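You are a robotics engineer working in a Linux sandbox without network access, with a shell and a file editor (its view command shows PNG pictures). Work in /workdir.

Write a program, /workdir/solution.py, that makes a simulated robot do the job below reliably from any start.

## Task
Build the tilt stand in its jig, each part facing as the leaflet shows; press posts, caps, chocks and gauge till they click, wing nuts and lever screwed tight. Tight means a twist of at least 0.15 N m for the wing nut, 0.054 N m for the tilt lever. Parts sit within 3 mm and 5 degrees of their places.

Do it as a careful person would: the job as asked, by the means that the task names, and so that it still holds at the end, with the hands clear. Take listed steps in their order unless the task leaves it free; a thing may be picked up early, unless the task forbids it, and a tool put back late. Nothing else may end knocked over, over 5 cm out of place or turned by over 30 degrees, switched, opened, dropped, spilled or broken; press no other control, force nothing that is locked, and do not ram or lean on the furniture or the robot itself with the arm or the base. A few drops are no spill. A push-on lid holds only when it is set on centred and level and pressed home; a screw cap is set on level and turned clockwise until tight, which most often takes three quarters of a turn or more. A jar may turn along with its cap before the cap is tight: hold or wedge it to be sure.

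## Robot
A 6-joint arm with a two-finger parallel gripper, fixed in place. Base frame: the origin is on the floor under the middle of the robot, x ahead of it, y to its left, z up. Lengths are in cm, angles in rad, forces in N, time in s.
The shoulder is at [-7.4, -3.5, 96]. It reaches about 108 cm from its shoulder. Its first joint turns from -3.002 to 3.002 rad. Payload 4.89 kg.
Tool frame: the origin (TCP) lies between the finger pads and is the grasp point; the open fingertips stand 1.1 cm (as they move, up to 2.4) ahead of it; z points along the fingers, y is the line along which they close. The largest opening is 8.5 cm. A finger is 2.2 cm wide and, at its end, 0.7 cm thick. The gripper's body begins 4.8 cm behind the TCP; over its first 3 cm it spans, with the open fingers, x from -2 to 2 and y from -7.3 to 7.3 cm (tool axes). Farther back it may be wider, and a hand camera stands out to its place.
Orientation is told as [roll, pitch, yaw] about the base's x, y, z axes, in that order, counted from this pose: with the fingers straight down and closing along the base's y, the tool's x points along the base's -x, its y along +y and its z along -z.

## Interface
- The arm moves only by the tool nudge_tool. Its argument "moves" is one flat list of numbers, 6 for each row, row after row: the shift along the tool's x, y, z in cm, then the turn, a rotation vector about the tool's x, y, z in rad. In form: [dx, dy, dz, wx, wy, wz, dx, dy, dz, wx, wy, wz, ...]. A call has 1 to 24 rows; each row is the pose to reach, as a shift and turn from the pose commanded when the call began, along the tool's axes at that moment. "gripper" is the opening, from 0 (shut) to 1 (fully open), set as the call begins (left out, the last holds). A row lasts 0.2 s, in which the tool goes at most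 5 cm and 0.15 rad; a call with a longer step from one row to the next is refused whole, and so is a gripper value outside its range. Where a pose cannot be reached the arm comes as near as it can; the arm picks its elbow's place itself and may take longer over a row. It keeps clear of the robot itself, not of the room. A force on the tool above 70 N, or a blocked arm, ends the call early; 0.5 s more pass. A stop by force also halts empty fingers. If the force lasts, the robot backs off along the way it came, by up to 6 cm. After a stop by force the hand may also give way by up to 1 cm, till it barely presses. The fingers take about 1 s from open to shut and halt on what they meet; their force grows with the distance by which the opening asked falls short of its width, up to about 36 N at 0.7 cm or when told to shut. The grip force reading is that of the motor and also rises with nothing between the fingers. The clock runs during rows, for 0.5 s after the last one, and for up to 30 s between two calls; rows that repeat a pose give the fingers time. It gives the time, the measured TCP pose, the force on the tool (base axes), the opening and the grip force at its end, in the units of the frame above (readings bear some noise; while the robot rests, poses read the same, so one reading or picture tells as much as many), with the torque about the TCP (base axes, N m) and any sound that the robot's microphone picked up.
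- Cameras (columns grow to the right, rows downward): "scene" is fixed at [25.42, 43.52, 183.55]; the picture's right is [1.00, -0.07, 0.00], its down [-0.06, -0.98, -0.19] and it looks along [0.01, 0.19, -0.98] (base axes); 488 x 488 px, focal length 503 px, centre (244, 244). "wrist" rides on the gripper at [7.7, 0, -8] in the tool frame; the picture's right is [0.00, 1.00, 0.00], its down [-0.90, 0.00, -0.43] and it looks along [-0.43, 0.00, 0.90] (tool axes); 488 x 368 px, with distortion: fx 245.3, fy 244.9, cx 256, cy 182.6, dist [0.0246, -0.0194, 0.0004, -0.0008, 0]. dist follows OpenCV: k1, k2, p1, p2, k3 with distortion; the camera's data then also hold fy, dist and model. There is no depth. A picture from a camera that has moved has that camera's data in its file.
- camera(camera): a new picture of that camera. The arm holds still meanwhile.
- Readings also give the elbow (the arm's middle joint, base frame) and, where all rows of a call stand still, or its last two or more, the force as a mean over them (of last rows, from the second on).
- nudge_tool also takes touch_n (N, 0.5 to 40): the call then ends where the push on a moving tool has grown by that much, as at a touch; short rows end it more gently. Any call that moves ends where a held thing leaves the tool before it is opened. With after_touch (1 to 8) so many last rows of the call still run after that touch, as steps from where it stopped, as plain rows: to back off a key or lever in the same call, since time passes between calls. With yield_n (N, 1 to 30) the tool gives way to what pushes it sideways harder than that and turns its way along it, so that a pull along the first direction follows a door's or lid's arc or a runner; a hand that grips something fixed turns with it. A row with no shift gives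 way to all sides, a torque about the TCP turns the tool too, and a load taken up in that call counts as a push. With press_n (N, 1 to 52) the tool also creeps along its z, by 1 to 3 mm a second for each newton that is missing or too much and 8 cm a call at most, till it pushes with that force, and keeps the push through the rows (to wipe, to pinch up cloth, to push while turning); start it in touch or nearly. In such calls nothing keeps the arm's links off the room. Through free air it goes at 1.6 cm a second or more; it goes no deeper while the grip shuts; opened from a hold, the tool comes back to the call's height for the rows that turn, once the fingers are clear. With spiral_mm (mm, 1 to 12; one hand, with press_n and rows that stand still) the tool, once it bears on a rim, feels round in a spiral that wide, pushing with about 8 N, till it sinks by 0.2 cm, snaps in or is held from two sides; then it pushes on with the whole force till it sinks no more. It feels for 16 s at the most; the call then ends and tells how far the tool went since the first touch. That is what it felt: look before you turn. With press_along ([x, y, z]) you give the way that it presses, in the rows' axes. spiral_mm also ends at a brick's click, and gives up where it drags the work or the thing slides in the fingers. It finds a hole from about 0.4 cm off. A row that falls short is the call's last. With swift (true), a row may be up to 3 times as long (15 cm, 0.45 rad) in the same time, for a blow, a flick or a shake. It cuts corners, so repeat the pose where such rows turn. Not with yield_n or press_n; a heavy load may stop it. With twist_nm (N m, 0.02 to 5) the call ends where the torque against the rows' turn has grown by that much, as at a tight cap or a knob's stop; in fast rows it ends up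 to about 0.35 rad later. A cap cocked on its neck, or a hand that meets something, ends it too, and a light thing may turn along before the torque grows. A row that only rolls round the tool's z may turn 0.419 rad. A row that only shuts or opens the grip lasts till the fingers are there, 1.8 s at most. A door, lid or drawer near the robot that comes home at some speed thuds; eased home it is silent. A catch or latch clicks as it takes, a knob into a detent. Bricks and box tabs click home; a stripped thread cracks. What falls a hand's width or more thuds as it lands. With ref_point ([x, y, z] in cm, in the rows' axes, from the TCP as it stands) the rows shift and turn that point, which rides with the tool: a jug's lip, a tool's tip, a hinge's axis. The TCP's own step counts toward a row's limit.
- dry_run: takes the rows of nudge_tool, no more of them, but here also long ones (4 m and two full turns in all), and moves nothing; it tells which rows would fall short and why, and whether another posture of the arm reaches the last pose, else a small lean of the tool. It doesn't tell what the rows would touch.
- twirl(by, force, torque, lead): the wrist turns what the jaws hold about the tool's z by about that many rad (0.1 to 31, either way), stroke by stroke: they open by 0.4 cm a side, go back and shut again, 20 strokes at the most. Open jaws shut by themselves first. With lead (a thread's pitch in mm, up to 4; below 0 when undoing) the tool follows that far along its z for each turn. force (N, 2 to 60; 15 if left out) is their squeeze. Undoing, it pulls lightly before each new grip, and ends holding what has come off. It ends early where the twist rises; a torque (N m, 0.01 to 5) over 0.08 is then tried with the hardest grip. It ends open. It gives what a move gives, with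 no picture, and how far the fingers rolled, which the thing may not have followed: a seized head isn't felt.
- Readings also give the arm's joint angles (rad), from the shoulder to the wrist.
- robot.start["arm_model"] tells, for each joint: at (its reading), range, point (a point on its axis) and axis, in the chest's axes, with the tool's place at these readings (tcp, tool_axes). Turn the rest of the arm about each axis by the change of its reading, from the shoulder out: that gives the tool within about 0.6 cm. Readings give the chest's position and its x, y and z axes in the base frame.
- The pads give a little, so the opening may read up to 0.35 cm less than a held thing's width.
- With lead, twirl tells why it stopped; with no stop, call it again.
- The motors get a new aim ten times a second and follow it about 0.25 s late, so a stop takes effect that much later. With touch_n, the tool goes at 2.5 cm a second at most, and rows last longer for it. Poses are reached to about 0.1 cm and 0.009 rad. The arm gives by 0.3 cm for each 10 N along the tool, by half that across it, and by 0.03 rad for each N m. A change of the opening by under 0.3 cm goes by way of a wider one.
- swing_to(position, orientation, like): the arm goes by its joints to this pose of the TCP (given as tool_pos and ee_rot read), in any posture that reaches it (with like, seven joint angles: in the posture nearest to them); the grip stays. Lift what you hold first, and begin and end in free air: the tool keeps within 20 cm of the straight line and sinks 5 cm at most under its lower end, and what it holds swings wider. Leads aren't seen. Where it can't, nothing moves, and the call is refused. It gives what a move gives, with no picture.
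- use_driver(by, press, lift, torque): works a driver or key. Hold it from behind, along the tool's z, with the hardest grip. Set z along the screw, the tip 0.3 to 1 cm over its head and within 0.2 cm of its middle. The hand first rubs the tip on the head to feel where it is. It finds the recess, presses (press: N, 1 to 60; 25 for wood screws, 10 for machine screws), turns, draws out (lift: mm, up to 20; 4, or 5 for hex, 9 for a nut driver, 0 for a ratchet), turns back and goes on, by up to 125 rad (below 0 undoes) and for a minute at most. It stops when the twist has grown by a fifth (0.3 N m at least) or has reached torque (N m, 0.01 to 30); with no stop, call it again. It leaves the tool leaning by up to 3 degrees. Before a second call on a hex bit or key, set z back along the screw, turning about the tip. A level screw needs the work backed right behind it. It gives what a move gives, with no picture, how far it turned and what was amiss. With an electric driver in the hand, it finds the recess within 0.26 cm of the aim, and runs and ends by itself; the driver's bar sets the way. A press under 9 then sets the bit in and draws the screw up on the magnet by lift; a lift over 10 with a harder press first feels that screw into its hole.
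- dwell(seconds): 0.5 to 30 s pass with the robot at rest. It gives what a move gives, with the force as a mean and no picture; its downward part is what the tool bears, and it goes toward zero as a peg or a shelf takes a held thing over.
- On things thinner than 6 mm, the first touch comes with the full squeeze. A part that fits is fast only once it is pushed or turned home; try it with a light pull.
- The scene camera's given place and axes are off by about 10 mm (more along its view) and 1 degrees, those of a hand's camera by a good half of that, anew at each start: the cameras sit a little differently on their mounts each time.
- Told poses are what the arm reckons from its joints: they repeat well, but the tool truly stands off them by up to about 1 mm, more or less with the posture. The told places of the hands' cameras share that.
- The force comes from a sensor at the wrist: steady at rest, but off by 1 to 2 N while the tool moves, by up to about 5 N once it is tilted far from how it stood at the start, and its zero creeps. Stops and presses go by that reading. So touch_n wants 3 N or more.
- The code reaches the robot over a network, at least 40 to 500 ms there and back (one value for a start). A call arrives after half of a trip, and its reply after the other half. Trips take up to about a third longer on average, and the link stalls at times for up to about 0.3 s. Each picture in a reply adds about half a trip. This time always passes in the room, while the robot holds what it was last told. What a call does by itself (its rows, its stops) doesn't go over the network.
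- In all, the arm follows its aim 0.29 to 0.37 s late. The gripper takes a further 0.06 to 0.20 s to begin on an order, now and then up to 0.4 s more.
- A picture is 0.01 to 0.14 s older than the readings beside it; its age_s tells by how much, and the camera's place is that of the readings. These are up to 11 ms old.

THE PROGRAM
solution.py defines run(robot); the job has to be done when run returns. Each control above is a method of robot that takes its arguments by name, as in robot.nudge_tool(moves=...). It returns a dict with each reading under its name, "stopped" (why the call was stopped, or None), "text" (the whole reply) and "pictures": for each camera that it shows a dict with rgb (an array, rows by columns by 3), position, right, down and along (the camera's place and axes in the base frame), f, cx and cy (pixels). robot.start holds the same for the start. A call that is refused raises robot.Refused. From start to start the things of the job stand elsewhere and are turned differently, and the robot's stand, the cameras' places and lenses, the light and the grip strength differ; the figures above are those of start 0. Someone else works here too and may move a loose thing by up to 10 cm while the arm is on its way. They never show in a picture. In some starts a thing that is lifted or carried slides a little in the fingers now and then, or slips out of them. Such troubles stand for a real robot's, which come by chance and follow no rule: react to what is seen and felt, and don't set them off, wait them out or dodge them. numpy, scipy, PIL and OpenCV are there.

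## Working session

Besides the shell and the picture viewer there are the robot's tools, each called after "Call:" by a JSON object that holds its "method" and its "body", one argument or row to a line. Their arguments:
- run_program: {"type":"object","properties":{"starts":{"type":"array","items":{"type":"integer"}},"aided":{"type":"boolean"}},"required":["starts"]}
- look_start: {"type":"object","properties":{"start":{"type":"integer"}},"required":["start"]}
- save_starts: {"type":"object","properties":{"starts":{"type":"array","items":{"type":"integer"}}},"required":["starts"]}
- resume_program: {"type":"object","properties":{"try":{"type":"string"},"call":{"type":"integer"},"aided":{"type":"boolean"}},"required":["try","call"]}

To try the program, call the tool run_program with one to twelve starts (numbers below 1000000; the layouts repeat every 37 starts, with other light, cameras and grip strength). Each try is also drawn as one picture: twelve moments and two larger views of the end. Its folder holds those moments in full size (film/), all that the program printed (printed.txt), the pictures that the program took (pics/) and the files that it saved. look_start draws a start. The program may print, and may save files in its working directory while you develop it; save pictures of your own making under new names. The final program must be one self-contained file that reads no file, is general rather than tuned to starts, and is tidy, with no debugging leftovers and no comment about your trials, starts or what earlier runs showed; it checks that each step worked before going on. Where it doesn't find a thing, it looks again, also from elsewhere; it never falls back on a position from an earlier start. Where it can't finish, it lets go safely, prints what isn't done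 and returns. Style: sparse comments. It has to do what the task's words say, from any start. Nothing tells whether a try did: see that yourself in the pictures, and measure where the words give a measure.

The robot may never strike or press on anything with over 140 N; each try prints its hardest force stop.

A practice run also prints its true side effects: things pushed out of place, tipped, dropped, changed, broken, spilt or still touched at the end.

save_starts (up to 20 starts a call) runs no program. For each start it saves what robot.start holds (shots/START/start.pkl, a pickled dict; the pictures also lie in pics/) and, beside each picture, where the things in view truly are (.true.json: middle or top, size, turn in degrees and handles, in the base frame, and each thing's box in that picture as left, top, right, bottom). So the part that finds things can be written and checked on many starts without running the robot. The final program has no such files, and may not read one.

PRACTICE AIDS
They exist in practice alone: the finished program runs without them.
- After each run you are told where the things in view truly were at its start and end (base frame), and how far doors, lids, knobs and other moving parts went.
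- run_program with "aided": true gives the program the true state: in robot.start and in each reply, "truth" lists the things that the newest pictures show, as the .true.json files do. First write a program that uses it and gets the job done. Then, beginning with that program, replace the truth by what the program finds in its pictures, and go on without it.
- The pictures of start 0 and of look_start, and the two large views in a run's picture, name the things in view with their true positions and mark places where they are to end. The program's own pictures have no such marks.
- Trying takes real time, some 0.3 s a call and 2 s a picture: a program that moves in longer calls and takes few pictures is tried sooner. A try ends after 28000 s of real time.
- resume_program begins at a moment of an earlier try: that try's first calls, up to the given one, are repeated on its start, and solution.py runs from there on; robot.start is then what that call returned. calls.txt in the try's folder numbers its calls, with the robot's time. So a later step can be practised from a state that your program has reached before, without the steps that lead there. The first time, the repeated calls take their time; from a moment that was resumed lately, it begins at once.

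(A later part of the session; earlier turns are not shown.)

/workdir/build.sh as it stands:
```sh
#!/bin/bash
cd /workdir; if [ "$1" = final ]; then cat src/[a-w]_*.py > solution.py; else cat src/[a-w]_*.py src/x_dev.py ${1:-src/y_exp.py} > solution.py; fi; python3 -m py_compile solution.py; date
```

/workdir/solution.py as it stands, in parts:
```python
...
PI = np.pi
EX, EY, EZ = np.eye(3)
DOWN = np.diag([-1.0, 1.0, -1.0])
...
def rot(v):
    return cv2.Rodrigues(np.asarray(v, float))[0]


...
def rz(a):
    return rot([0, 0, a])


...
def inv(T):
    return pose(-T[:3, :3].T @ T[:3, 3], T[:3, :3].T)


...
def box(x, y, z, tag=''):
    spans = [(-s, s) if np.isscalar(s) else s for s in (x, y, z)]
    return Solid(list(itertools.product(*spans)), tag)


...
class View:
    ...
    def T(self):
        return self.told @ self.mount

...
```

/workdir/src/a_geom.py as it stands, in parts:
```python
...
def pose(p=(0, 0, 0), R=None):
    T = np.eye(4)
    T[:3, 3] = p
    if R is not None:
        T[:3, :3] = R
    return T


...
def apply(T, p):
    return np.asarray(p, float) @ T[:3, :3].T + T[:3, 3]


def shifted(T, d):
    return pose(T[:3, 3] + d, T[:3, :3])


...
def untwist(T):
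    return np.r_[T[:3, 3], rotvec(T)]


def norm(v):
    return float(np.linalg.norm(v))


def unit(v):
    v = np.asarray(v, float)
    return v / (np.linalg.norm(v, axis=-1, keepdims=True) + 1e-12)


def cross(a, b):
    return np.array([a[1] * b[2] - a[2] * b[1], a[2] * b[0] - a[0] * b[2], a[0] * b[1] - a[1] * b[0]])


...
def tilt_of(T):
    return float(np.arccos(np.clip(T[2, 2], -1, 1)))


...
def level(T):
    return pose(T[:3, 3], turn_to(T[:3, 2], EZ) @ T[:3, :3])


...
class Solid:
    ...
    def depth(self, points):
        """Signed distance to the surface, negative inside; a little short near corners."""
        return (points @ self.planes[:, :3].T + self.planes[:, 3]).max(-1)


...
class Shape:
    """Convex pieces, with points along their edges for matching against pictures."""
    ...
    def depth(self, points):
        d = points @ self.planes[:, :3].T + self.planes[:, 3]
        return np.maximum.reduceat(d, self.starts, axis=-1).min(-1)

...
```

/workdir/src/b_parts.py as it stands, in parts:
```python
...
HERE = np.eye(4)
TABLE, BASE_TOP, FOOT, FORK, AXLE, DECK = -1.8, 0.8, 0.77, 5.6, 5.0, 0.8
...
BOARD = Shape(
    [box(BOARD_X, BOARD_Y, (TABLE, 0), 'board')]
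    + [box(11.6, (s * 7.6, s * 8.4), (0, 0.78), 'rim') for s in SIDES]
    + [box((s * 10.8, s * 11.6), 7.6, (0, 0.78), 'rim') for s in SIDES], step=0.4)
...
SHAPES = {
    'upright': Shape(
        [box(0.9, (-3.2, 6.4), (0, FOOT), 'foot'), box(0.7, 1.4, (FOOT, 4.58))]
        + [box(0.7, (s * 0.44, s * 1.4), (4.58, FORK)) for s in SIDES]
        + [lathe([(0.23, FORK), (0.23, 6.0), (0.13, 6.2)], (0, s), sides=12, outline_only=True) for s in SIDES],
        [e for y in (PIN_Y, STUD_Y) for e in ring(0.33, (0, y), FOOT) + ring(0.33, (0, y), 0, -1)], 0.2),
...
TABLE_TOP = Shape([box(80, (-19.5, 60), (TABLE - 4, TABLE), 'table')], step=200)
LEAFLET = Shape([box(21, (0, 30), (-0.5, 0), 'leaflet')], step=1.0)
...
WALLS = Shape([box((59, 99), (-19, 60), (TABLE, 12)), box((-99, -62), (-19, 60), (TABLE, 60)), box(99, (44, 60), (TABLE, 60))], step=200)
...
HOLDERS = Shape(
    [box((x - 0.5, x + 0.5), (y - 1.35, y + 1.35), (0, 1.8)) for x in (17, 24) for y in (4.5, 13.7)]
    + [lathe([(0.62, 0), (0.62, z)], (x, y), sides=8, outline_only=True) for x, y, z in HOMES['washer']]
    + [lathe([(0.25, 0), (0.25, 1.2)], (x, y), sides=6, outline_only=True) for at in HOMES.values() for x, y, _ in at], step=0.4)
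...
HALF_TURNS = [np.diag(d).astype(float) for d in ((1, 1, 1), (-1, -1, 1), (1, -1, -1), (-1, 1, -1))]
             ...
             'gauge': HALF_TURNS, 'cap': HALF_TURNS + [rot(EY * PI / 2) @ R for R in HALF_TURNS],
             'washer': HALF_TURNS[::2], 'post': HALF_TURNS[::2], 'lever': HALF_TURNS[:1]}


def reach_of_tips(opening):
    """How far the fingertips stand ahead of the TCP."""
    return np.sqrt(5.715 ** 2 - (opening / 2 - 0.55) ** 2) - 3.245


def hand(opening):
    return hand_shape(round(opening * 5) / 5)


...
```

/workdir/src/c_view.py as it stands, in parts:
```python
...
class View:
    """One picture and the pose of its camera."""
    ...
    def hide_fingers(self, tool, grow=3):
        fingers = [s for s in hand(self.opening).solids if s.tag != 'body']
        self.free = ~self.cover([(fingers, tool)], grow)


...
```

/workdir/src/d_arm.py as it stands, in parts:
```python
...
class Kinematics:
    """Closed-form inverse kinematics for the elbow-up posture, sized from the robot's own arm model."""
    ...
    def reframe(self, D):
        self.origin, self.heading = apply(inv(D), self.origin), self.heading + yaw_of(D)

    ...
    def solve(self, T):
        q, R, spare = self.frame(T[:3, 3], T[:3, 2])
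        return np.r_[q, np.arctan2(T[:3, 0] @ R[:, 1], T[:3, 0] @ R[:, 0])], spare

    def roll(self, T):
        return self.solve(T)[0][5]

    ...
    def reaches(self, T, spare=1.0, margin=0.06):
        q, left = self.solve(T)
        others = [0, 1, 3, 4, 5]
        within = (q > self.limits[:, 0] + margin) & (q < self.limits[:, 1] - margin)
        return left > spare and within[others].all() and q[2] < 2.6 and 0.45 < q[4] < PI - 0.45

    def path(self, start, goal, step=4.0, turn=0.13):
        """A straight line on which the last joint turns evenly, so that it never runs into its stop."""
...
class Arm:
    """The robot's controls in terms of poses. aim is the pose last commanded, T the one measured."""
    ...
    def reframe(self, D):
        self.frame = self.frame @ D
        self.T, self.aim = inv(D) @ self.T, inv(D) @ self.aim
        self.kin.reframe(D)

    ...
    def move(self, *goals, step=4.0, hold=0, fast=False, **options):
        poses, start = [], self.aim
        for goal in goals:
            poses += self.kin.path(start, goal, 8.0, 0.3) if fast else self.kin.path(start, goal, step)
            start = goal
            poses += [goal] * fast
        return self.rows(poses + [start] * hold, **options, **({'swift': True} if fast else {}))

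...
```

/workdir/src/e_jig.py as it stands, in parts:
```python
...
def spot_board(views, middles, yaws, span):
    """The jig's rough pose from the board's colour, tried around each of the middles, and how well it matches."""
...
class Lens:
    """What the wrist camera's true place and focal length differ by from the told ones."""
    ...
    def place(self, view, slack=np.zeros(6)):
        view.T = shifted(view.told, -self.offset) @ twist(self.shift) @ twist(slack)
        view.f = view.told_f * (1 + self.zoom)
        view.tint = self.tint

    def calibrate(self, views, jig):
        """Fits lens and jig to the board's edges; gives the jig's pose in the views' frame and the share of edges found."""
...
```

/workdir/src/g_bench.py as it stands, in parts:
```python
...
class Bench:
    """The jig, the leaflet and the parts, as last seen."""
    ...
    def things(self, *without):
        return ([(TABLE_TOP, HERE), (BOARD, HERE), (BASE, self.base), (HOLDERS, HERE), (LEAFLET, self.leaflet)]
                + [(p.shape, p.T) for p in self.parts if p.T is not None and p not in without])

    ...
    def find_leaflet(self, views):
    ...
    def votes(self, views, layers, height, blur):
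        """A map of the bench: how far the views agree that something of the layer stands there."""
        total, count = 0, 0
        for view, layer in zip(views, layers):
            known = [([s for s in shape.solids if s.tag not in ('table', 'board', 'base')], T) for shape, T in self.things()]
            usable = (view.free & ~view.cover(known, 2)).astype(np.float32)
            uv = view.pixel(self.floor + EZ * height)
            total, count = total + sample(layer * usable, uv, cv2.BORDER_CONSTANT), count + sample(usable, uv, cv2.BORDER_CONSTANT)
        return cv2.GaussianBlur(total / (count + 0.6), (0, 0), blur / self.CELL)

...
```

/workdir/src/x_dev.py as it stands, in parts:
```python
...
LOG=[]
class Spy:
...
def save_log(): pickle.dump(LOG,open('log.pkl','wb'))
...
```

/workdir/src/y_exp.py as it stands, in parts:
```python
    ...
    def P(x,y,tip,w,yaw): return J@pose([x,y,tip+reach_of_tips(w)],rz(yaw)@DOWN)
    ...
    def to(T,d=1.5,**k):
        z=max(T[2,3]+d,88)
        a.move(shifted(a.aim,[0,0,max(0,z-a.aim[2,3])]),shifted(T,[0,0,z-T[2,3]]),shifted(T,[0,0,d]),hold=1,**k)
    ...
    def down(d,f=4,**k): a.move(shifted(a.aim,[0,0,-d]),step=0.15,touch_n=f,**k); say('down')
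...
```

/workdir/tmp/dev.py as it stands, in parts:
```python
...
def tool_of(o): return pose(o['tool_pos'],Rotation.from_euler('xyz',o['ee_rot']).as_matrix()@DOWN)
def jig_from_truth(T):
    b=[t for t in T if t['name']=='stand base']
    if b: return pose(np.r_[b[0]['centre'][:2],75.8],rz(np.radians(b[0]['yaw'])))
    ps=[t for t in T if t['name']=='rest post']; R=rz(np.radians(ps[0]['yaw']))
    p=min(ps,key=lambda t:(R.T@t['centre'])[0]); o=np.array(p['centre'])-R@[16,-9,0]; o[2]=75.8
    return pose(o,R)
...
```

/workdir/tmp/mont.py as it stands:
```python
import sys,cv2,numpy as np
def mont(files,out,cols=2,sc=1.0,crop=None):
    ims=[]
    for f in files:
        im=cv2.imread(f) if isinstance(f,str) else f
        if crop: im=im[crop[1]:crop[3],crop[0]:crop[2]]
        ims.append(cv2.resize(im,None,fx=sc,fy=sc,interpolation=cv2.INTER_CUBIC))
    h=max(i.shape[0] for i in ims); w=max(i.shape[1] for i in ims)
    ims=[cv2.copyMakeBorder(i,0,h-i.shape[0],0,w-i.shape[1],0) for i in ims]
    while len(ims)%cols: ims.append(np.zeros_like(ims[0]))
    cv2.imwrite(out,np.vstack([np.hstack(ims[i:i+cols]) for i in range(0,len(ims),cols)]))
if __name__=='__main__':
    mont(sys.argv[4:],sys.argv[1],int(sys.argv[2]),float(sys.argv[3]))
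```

```bash
cd /workdir && cat > src/h_plan.py <<'E'


# ---------------------------------------------------------------- planning

ALONG_X, ALONG_Y, ANY_WAY = [0], [PI / 2], np.arange(6) * PI / 6
# closing directions, middle, width, half length and heights of the faces, and how good a hold they give
GRIPS = {
    'upright': [(ALONG_X, (0, 0), 1.4, 1.4, (1.0, FORK), 0.2), (ALONG_Y, (0, 0), 2.8, 0.7, (1.0, FORK), 0)],
    'washer': [(ANY_WAY, (0, 0), 1.8, 0, (0, 0.3), 0)],
    'nut': [(ALONG_Y, (0, 0), 0.4, 1.2, (1.15, 1.9), 0.5), (ALONG_Y, (0, 0), 1.4, 0, (0, 1.0), 0),
            (ALONG_X, (0, 0), 3.2, 0.2, (1.1, 1.57), 0)],
    'post': [(ANY_WAY, (0, 0), 1.29, 0, (0, 5.38), 0)],
    'platform': [(ALONG_Y, (0, 4.905), 0.57, 2.2, (DECK, 2.25), 0.5), (ALONG_X, (0, 4.905), 4.4, 0.28, (DECK, 2.25), -0.5),
                 (ALONG_Y, (0, -7.2), 0.62, 1.3, (DECK, 1.48), 0)],
    'cap': [(ALONG_X, (0, 0), 1.38, 1.7, (0, 1.3), 0), (ALONG_Y, (0, 0), 3.58, 0.65, (0, 1.3), 0)],
    'chock': [(ALONG_X, (0, 0), 1.6, 1.7, (0, 1.2), 0), (ALONG_Y, (0, 0), 3.5, 0.8, (0, 1.7), 0)],
    'gauge': [(ALONG_Y, (0, 0), 1.98, 1.8, (0, 2.9), 0), (ALONG_X, (0, 0), 3.78, 0.95, (0, 2.9), 0)],
    'lever': [(ANY_WAY, (0, 0), 2.2, 0, (5.15, 6.33), 0), (ANY_WAY, (0, 0), 0.8, 0, (1.3, 4.6), 0)],
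}
RIM = Shape([box(11.6, 8.4, (0, BASE_TOP))], step=1.0)
LINK_RADIUS = 6.0


@functools.lru_cache(None)
def grips(kind):
    """The ways to hold a part: tool poses in its frame, with their width, lean, offset and worth."""
    poses, facts = [], []
    for ways, middle, width, half, heights, worth in GRIPS[kind]:
        u, h = (a.ravel() for a in np.meshgrid(np.linspace(-half, half, 15), np.linspace(*heights, 25)))
        for lean in np.arange(-23, 25) * PI / 24:
            z, x = np.array([0, -np.sin(lean), -np.cos(lean)]), np.array([0, -np.cos(lean), np.sin(lean)])
            along, across = u * z[1] + h * z[2], u * x[1] + h * x[2]
            centre = across.mean()
            for offset in (0, -0.4, 0.4, -0.8, 0.8, -1.3, 1.3):
                beside = abs(across - centre - offset) < 1.0
                if not beside.any():
                    continue
                first = along[beside].min()
                for bite in np.r_[0.24:1.3:0.13, 1.5:3.0:0.35]:
                    held = beside & (along < first + bite - 0.08)
                    if bite > np.ptp(along) + 0.6:
                        break
                    spread = np.sqrt(min(along[held].var(), 0.3) + 0.5 * across[held].var())
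                    edge = max(0, abs(across[held].mean() - centre - offset) - 0.4)
                    value = worth + np.log(spread + 0.05) + 0.5 * min(bite, 0.8) - 0.3 * abs(offset) - 1.5 * edge
                    G = pose(x * (centre + offset) + z * (first + bite - reach_of_tips(width)), np.array([x, cross(z, x), z]).T)
                    for way, flip in itertools.product(ways, HALF_TURNS[:2]):
                        poses.append(pose((*middle, 0), rz(way)) @ G @ pose(R=flip))
                        facts.append((width, abs(lean), abs(offset), value))
    return np.array(poses), *np.array(facts).T


def headroom(tools, widths, floor):
    """For many tool poses at once, how far the corners of the hand stay above the floor."""
    least = np.full(len(tools), -1.0)
    for width in np.unique(widths):
        pick = (widths == width) & (tools[:, 2, 2] < -0.35)
        p = tools[pick, :3, :3] @ hand(width + 0.3).corners.T + tools[pick, :3, 3:]
        least[pick] = (p[:, 2] - floor(p[:, 0], p[:, 1])).min(1)
    return least


def slant(tools):
    return np.arccos(np.clip(-tools[..., 2, 2], -1, 1))


def cramped(clearance):
    return np.where(clearance < 0.04, np.inf, 2.0 * np.maximum(0, 0.3 - clearance))


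def way_out(tool):
    """The direction nearest to straight up in which open fingers slide off what they held."""
    return unit(EZ - tool[2, 1] * tool[:3, 1])


class Hold:
    """A way to hold a part, and the pose that it is to be brought to."""

    def __init__(self, part, G, width, opening):
        self.part, self.G, self.width, self.opening = part, G, width, opening
        self.goal, self.release = None, opening


class Planner:
    def __init__(self, kin, bench):
        self.kin, self.bench = kin, bench

    def room(self, tool, opening, others, least=3.0):
        """How far hand and arm stay from the others at that pose; negative if the arm cannot get there."""
        if not self.kin.reaches(tool, 0.7):
            return -1.0
        links = self.kin.links(tool)
        least = min([least] + [shape.depth(apply(inv(T), links)).min() - LINK_RADIUS for shape, T in others if shape.radius > 9])
        return gap(hand(opening), tool, others, least) if least > 0 else least

    def jaw_room(self, shape, T, G, width, others):
        """The cost of having the fingers round a part at pose T, and the opening with which they pass it."""
        tool = T @ G
        best = (np.inf, None)
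        shut = self.room(tool, width, others, 0.3)
        if shut < 0.04 or gap(hand(width + 0.3), G, [(shape, HERE)], 0.1) < 0:
            return best
        for extra, cost in ((1.2, 0), (0.7, 0.35), (2.2, 0.05)):
            if cost + cramped(shut) >= best[0]:
                continue
            steps = [shifted(tool, way_out(tool) * d) for d in (0, 1, 2, 3.5)]
            if all(gap(hand(width + extra), U, [(shape, T)], 0.3) > 0.2 for U in steps):
                cost += cramped(min([shut] + [gap(hand(width + extra), U, others, 0.3) for U in steps[::2]]))
                if cost < best[0] and self.kin.reaches(steps[-1], 0.3):
                    best = (cost, width + extra)
        return best

    def best_hold(self, part, hopes, finish, tries=250):
        """Goes through the grips in the order of their promise; finish gives the cost and goal for setting down."""
        poses, widths = grips(part.kind)[:2]
        others = self.bench.things(part)
        best, top = None, -np.inf
        for i in np.argsort(-hopes):
            if hopes[i] <= top + 0.05 or not tries:
                break
            if not self.kin.reaches(part.T @ poses[i], 0.7):
                continue
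            tries -= 1
            cost, opening = self.jaw_room(part.shape, part.T, poses[i], widths[i], others)
            if hopes[i] - cost > top:
                hold = Hold(part, poses[i], widths[i], opening)
                value = hopes[i] - cost - finish(hold)
                if value > top:
                    best, top = hold, value
                    best.value = value
        return best

    def promise(self, part):
        poses, widths, _, _, values = grips(part.kind)
        tools = part.T @ poses
        return np.where(headroom(tools, widths, ground) > 0.03, values - 0.4 * slant(tools) ** 2, -np.inf)

    def seat_cost(self, hold, goals):
        """Picks the goal, among those that look alike, at which the hand has most room."""
        others, best = self.bench.things(hold.part), np.inf
        for goal in sorted(goals, key=lambda T: abs(self.kin.roll(T @ hold.G))):
            cost, opening = self.jaw_room(hold.part.shape, goal, hold.G, hold.width, others)
            if cost < best:
                best, hold.goal, hold.release = cost, goal, opening
            if best < 0.1:
                break
        return best

    def for_fitting(self, part, goals, most_lean):
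        """A hold with which the part can go straight to one of the goals."""
        _, _, leans, offsets, _ = grips(part.kind)
        allowed = (leans <= most_lean + 0.01) & ((offsets == 0) | (most_lean > 0))
        hopes = np.where(allowed, self.promise(part) - 0.8 * leans - 0.5 * offsets, -np.inf)
        return self.best_hold(part, hopes, lambda hold: self.seat_cost(hold, goals))

    def free_spots(self, part, near):
        """Places on the board with room round them, the best first."""
        others = self.bench.things(part)[2:] + [(RIM, HERE)]
        spots = np.stack(np.meshgrid(np.arange(-30, 31, 2.0), np.arange(-10, 15.1, 2), [0.4]), -1).reshape(-1, 3)
        free = np.min([shape.depth(apply(inv(T), spots + EZ * z)) for shape, T in others for z in (0, 1.6)], 0)
        far = np.linalg.norm((spots - self.kin.origin)[:, :2], axis=1)
        cost = 1.5 * np.maximum(0, 6 - free) + 0.02 * np.linalg.norm(spots - near, axis=1) + 0.3 * np.maximum(0, far - 80)
        return spots[[i for i in np.argsort(cost) if free[i] > 2][:12]] * (1, 1, 0)

    def spot_cost(self, hold, stance, spots):
        """Picks where and how turned the part is set down in that stance."""
        shape = hold.part.shape
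        others = self.bench.things(hold.part)[2:] + [(RIM, HERE)]
        flat = [(BOARD, HERE), (TABLE_TOP, HERE)]
        for spot in spots:
            goals = [pose(spot, rz(yaw)) @ stance for yaw in np.arange(16) * PI / 8]
            for goal in sorted(goals, key=lambda T: self.strain(T @ hold.G))[:8]:
                if gap(shape, goal, others) > 1.2 and self.room(goal @ hold.G, hold.width + 2, others) > 0.6:
                    cost, hold.release = self.jaw_room(shape, goal, hold.G, hold.width, flat)
                    hold.goal = goal
                    if self.room(goal @ hold.G, hold.width, flat, 0.1) > 0:
                        return cost
        return np.inf

    def strain(self, tool):
        """How awkward a pose is for the arm."""
        q, spare = self.kin.solve(tool)
        knuckle = self.kin.links(tool)[2, 2]
        return 0.1 * abs(q[5]) + 0.5 * abs(q[4] - PI / 2) + 0.2 * max(0, 5 - spare) + 0.15 * max(0, 14 - knuckle)

    def for_setting_down(self, part, turn):
        """A hold with which the part can be set down on a free spot, turned about level axes as given."""
        poses, widths = grips(part.kind)[:2]
        stance = pose(-turn @ part.shape.centre * (1, 1, 0) - EZ * (part.shape.corners @ turn[2]).min(), turn)
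        tools = stance @ poses
        clear = headroom(tools, widths, lambda x, y: 0)
        hopes = np.where((clear > 0.03) & (abs(tools[:, 2, 1]) < 0.3), self.promise(part) - 0.4 * slant(tools) ** 2, -np.inf)
        spots = self.free_spots(part, part.centre)
        return self.best_hold(part, hopes, lambda hold: self.spot_cost(hold, stance, spots), 100)

    def for_righting(self, part):
        """A hold that brings the part nearer to upright. A squat part may be let go aslant, and drops onto its foot."""
        tilt = tilt_of(part.T)
        leans = [(0, 0)] + [(0.22, 0.4), (0.42, 0.9)] * (part.kind in ('nut', 'cap', 'chock')) + [(PI / 2, 3)] * (tilt > 1.9)
        best, top = None, -np.inf
        for lean, cost in leans:
            for axis in (EX, -EX, EY, -EY)[:4 if lean else 1]:
                if grips(part.kind)[4].max() - cost > top:
                    hold = self.for_setting_down(part, rot(axis * lean))
                    if hold and hold.value - cost > top:
                        best, top = hold, hold.value - cost
        return best

    def viewpoint(self, target, distance, yaw, tilt, opening=8.5):
        """A free pose from which the wrist camera faces the target, looking towards yaw, as near as can be."""
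        outward = cross(unit((target - self.kin.origin) * (1, 1, 0)), EZ)
        options = itertools.product(np.arange(0, 0.9, 0.07), (0, -0.3, 0.3, -0.6, 0.6), (0, 3, 7))
        for lean, turn, back in sorted(options, key=lambda o: o[0] + 0.5 * abs(o[1]) + 0.05 * o[2]):
            R = rot(outward * lean) @ rz(yaw + turn) @ rot(EX * tilt) @ rz(PI / 2) @ DOWN
            tool = pose(target - R @ (CAMERA_AT + CAMERA_AXIS * (distance + back)), R)
            if self.kin.reaches(tool, 1.5, 0.15) and self.room(tool, opening, self.bench.things()) > 1.5:
                return tool
        return None

    def raised(self, tool, height):
        """The pose lifted to that height, and drawn in as far as the arm's reach demands."""
        tool = shifted(tool, EZ * max(0, height - tool[2, 3]))
        inward = unit((self.kin.origin - tool[:3, 3]) * (1, 1, 0))
        return shifted(tool, inward * 1.3 * max(0, 0.8 - self.kin.solve(tool)[1]))

    def route(self, start, goal, opening, hold=None):
        """Waypoints from start to goal that keep hand and load clear, as low as that allows."""
        others = self.bench.things(hold.part if hold else None)

        def clearance(tool):
            least = gap(hand(opening), tool, others, 1.5)
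            return gap(hold.part.shape, tool @ inv(hold.G), others, least) if hold else least

        need = min(1.4, clearance(start) - 0.05, clearance(goal) - 0.05)
        for height in [-np.inf] + list(min(start[2, 3], goal[2, 3]) + np.arange(2, 24, 2.5)):
            ends = self.raised(start, height), self.raised(goal, height)
            if all(clearance(U) >= (need if height < 0 else 1.4) for U in self.kin.path(*ends, 1.5, 0.15)):
                break
        return [U for U, end in zip(ends, (start, goal)) if norm((U - end)[:3, 3]) > 0.3] + [goal]
E
python3 - <<'E'
s=open('/workdir/src/b_parts.py').read()
s=s.replace("def reach_of_tips","CAMERA_AT, CAMERA_AXIS = np.array([7.7, 0, -8]), np.array([-0.431, 0, 0.902])\n\n\ndef reach_of_tips").replace("'lever': HALF_TURNS[:1]}\n\n\nCAMERA","'lever': HALF_TURNS[:1]}\nCAMERA")
open('/workdir/src/b_parts.py','w').write(s)
s=open('/workdir/src/g_bench.py').read()
s=s.replace("(HOLDERS, HERE), (LEAFLET, self.leaflet)]","(HOLDERS, HERE), (LEAFLET, self.leaflet), (WALLS, HERE)]")
s=s.replace("for shape, T in self.things()]\n            usable","for shape, T in self.things() if shape is not WALLS]\n            usable")
open('/workdir/src/g_bench.py','w').write(s)
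E
cat > src/i_eyes.py <<'E'


# ---------------------------------------------------------------- looking

class Stuck(Exception):
    """A step that cannot be done."""


# where the camera looks on the bench: x, y, distance, the way it faces and its tilt
STATIONS = ([(x, 3, 28, 1.4, -0.15) for x in (32, 10, -12, -36)] + [(x, y, 28, 0, 0) for x, y in ((-34, 4), (-14, -4), (10, 8), (34, 0))]
            + [(x, 3, 28, -1.7, -0.15) for x in (36, 14, -8, -30)])


class Eyes:
    """Moves the hand about and keeps the bench up to date from its camera."""

    def __init__(self, robot):
        self.arm = Arm(robot)
        self.lens, self.bench = Lens(), Bench()
        self.plan = Planner(self.arm.kin, self.bench)
        self.hold = None
        self.scene = View(robot.start['pictures']['scene'])

    def go(self, goal, opening=None):
        """Travels through free air."""
        arm = self.arm
        for attempt in range(3):
            arm.aim = arm.T
            route = self.plan.route(arm.T, goal, max(arm.opening, opening or 0), self.hold)
            if arm.move(*route, fast=not self.hold, hold=1, jaw=opening):
                return True
            if self.hold and not self.holding():
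                return False
            arm.move(self.plan.raised(arm.T, arm.T[2, 3] + 3))
        return False

    def holding(self):
        return self.arm.opening > min(self.hold.width - 0.45, 0.6 * self.hold.width)

    def snap(self):
        view = self.arm.view()
        self.lens.place(view)
        view.hide_fingers(view.tool)
        return view

    def look(self, target, aims):
        """Pictures of the target from those of the (distance, yaw, tilt) that the arm can get to."""
        tools = [self.plan.viewpoint(np.asarray(target, float), *aim) for aim in aims]
        tools = sorted((T for T in tools if T is not None), key=self.arm.kin.roll, reverse=bool(self.arm.kin.roll(self.arm.T) > 0))
        return [self.snap() for tool in tools if self.go(tool, 8.5)]

    def tour(self, stations):
        return [view for x, y, *aim in stations for view in self.look((x, y, 0), [aim])]

    def find_jig(self):
        """Finds the board in the scene, then measures it and the wrist camera against each other."""
        for attempt in range(3):
            scene = self.arm.view('scene') if attempt else self.scene
            _, rough = spot_board([scene], [scene.eye + scene.T[:3, 2] * d for d in range(80, 141, 4)], np.arange(90) * PI / 45, 36)
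            self.arm.reframe(rough)
            views = self.tour([(0, 1, 42, 0, -0.25)] + STATIONS)
            for view in views:
                view.hide_fingers(view.tool, 20)
            _, rough = spot_board(views, [EZ * z for z in np.arange(-8, 8.1, 0.7)], np.arange(-0.1, 0.11, 0.02), 7)
            jig, share = self.lens.calibrate(views, rough)
            if share > 0.35:
                jig = level(jig)
                self.arm.reframe(jig)
                self.lens.offset = self.lens.offset @ jig[:3, :3]
                for view, slack in zip(views, self.lens.slacks):
                    view.told, view.tool = inv(jig) @ view.told, inv(jig) @ view.tool
                    self.lens.place(view, slack)
                    view.hide_fingers(view.tool)
                self.bench.find_leaflet(views)
                return views
            self.lens = Lens()
        raise Stuck('the jig is not found')
E
cat > src/y_data.py <<'E'
def run(robot):
    robot=Spy(robot); t0=time.time()
    e=Eyes(robot); robot.tag='survey'
    try:
        V=e.find_jig(); a=e.arm; J=a.frame
        print('jig',untwist(inv(jig_from_truth(robot.start['truth']))@J),len(V),robot.last['clock'],round(time.time()-t0))
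        robot.tag='scene'; o=robot.camera(camera='scene')
        things={}
        for _,r in LOG:
            for t in r.get('truth',[]): things[(t['name'],tuple(np.round(t['centre'])))]=t
        todo=[t for t in things.values() if t['name'].split()[-1] in ('cap','gauge') or (t['tilt']>0 and t['name'].split()[-1] in SHAPES)]
        for t in sorted(todo,key=lambda t:apply(inv(J),t['centre'])[0]):
            n=t['name'].split()[-1]; c=apply(inv(J),t['centre']); d=c-a.kin.origin; az=np.arctan2(d[1],d[0])-PI/2
            robot.tag=json.dumps(t)
            e.look(c,[({'platform':27,'upright':22}.get(n,19),az+y,0.1) for y in (-2.1,0,2.1)])
        print('done',robot.last['clock'],round(time.time()-t0),[o['stopped'] for _,o in LOG if o.get('stopped')],sum('out of reach' in o['text'] for _,o in LOG))
        LOG.append(('frame',dict(J=J)))
    finally: save_log()
import json
E
./build.sh src/y_data.py && python3 - <<'E'
exec(open('/workdir/tmp/dev.py').read())
t0=time.time()
for k in GRIPS: print(k,len(grips(k)[0]),round(time.time()-t0,1))
for s in (0,1,33,14,20):
    st=pickle.load(open(f'/workdir/shots/{s}/start.pkl','rb')); tr=json.load(open(f'/workdir/shots/{s}/pics/000_scene.true.json'))['things']
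    k=Kinematics(st); J=jig_from_truth(tr); k.reframe(J); P=Planner(k,Bench()); T=inv(J)@tool_of(st); t0=time.time(); out=[]
    for x,y,*aim in [(0, 1, 42, 0, -0.25)]+STATIONS:
        U=P.viewpoint(np.array([x,y,0.]),*aim); r=P.route(T,U,8.5); T=U; out.append(f'{U[:3,3].round(0)} s{slant(U):.2f} q{k.roll(U):.1f} {len(r)}')
    print(s,round(time.time()-t0,1),*out,sep='; ')
E
```

```text
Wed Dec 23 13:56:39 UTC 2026
upright 18676 0.6
washer 13560 0.8
nut 17204 1.3
post 50904 2.1
platform 24790 2.9
cap 16940 3.4
chock 17864 3.9
gauge 18704 4.5
lever 75648 5.7
0; 0.2; [-0. -2. 32.] s0.25 q-0.5 1; [32.  1. 18.] s0.25 q-2.2 1; [12.  3. 18.] s0.15 q-2.0 1; [-10.   3.  18.] s0.15 q-1.7 1; [-34.   3.  18.] s0.15 q-1.4 1; [-34.  -0.  17.] s0.00 q-0.0 1; [-14.  -8.  17.] s0.00 q-0.4 1; [10.  4. 17.] s0.00 q-0.6 1; [34. -4. 17.] s0.00 q-0.9 1; [32.  0. 17.] s0.18 q0.9 1; [12.  3. 18.] s0.15 q1.1 1; [-10.   3.  18.] s0.15 q1.3 1; [-32.   3.  18.] s0.15 q1.6 1
1; 0.2; [-1. -4. 31.] s0.19 q-0.5 1; [31. -0. 18.] s0.31 q-2.2 1; [12.  3. 18.] s0.15 q-2.0 1; [-10.   3.  18.] s0.15 q-1.8 1; [-34.   3.  18.] s0.15 q-1.5 1; [-34.  -0.  17.] s0.00 q-0.1 1; [-14.  -8.  17.] s0.00 q-0.4 1; [10.  4. 17.] s0.00 q-0.6 1; [32. -6. 17.] s0.14 q-0.9 1; [30. -1. 16.] s0.29 q0.8 1; [12.  3. 18.] s0.15 q1.0 1; [-10.   3.  18.] s0.15 q1.2 1; [-32.   3.  18.] s0.15 q1.5 1
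33; 0.2; [-0. -2. 32.] s0.25 q-0.5 1; [34.  3. 18.] s0.15 q-2.3 1; [12.  3. 18.] s0.15 q-2.1 1; [-10.   3.  18.] s0.15 q-1.7 1; [-34.   3.  18.] s0.15 q-1.3 1; [-34.  -0.  17.] s0.00 q0.0 1; [-14.  -8.  17.] s0.00 q-0.4 1; [10.  4. 17.] s0.00 q-0.7 1; [34. -4. 17.] s0.00 q-1.0 1; [34.  3. 18.] s0.15 q0.7 1; [12.  3. 18.] s0.15 q0.9 1; [-10.   3.  18.] s0.15 q1.2 1; [-32.   3.  18.] s0.15 q1.6 1
14; 0.2; [-1. -4. 31.] s0.19 q-0.6 1; [30. -1. 17.] s0.38 q-2.3 1; [12.  3. 18.] s0.15 q-2.1 1; [-10.   3.  18.] s0.15 q-1.8 1; [-34.   3.  18.] s0.15 q-1.5 1; [-34.  -0.  17.] s0.00 q-0.2 1; [-14.  -8.  17.] s0.00 q-0.5 1; [10.  4. 17.] s0.00 q-0.7 1; [32. -7. 16.] s0.21 q-0.9 1; [30. -1. 16.] s0.29 q0.8 1; [12.  2. 18.] s0.14 q1.0 1; [-10.   3.  18.] s0.15 q1.2 1; [-32.   3.  18.] s0.15 q1.5 1
20; 0.2; [-1. -4. 31.] s0.19 q-0.5 1; [31. -0. 18.] s0.31 q-2.2 1; [12.  3. 18.] s0.15 q-2.0 1; [-10.   3.  18.] s0.15 q-1.8 1; [-34.   3.  18.] s0.15 q-1.5 1; [-34.  -0.  17.] s0.00 q-0.1 1; [-14.  -8.  17.] s0.00 q-0.4 1; [10.  4. 17.] s0.00 q-0.6 1; [32. -6. 17.] s0.14 q-0.9 1; [30. -1. 16.] s0.29 q0.8 1; [12.  3. 18.] s0.15 q1.0 1; [-10.   3.  18.] s0.15 q1.2 1; [-32.   3.  18.] s0.15 q1.5 1
```

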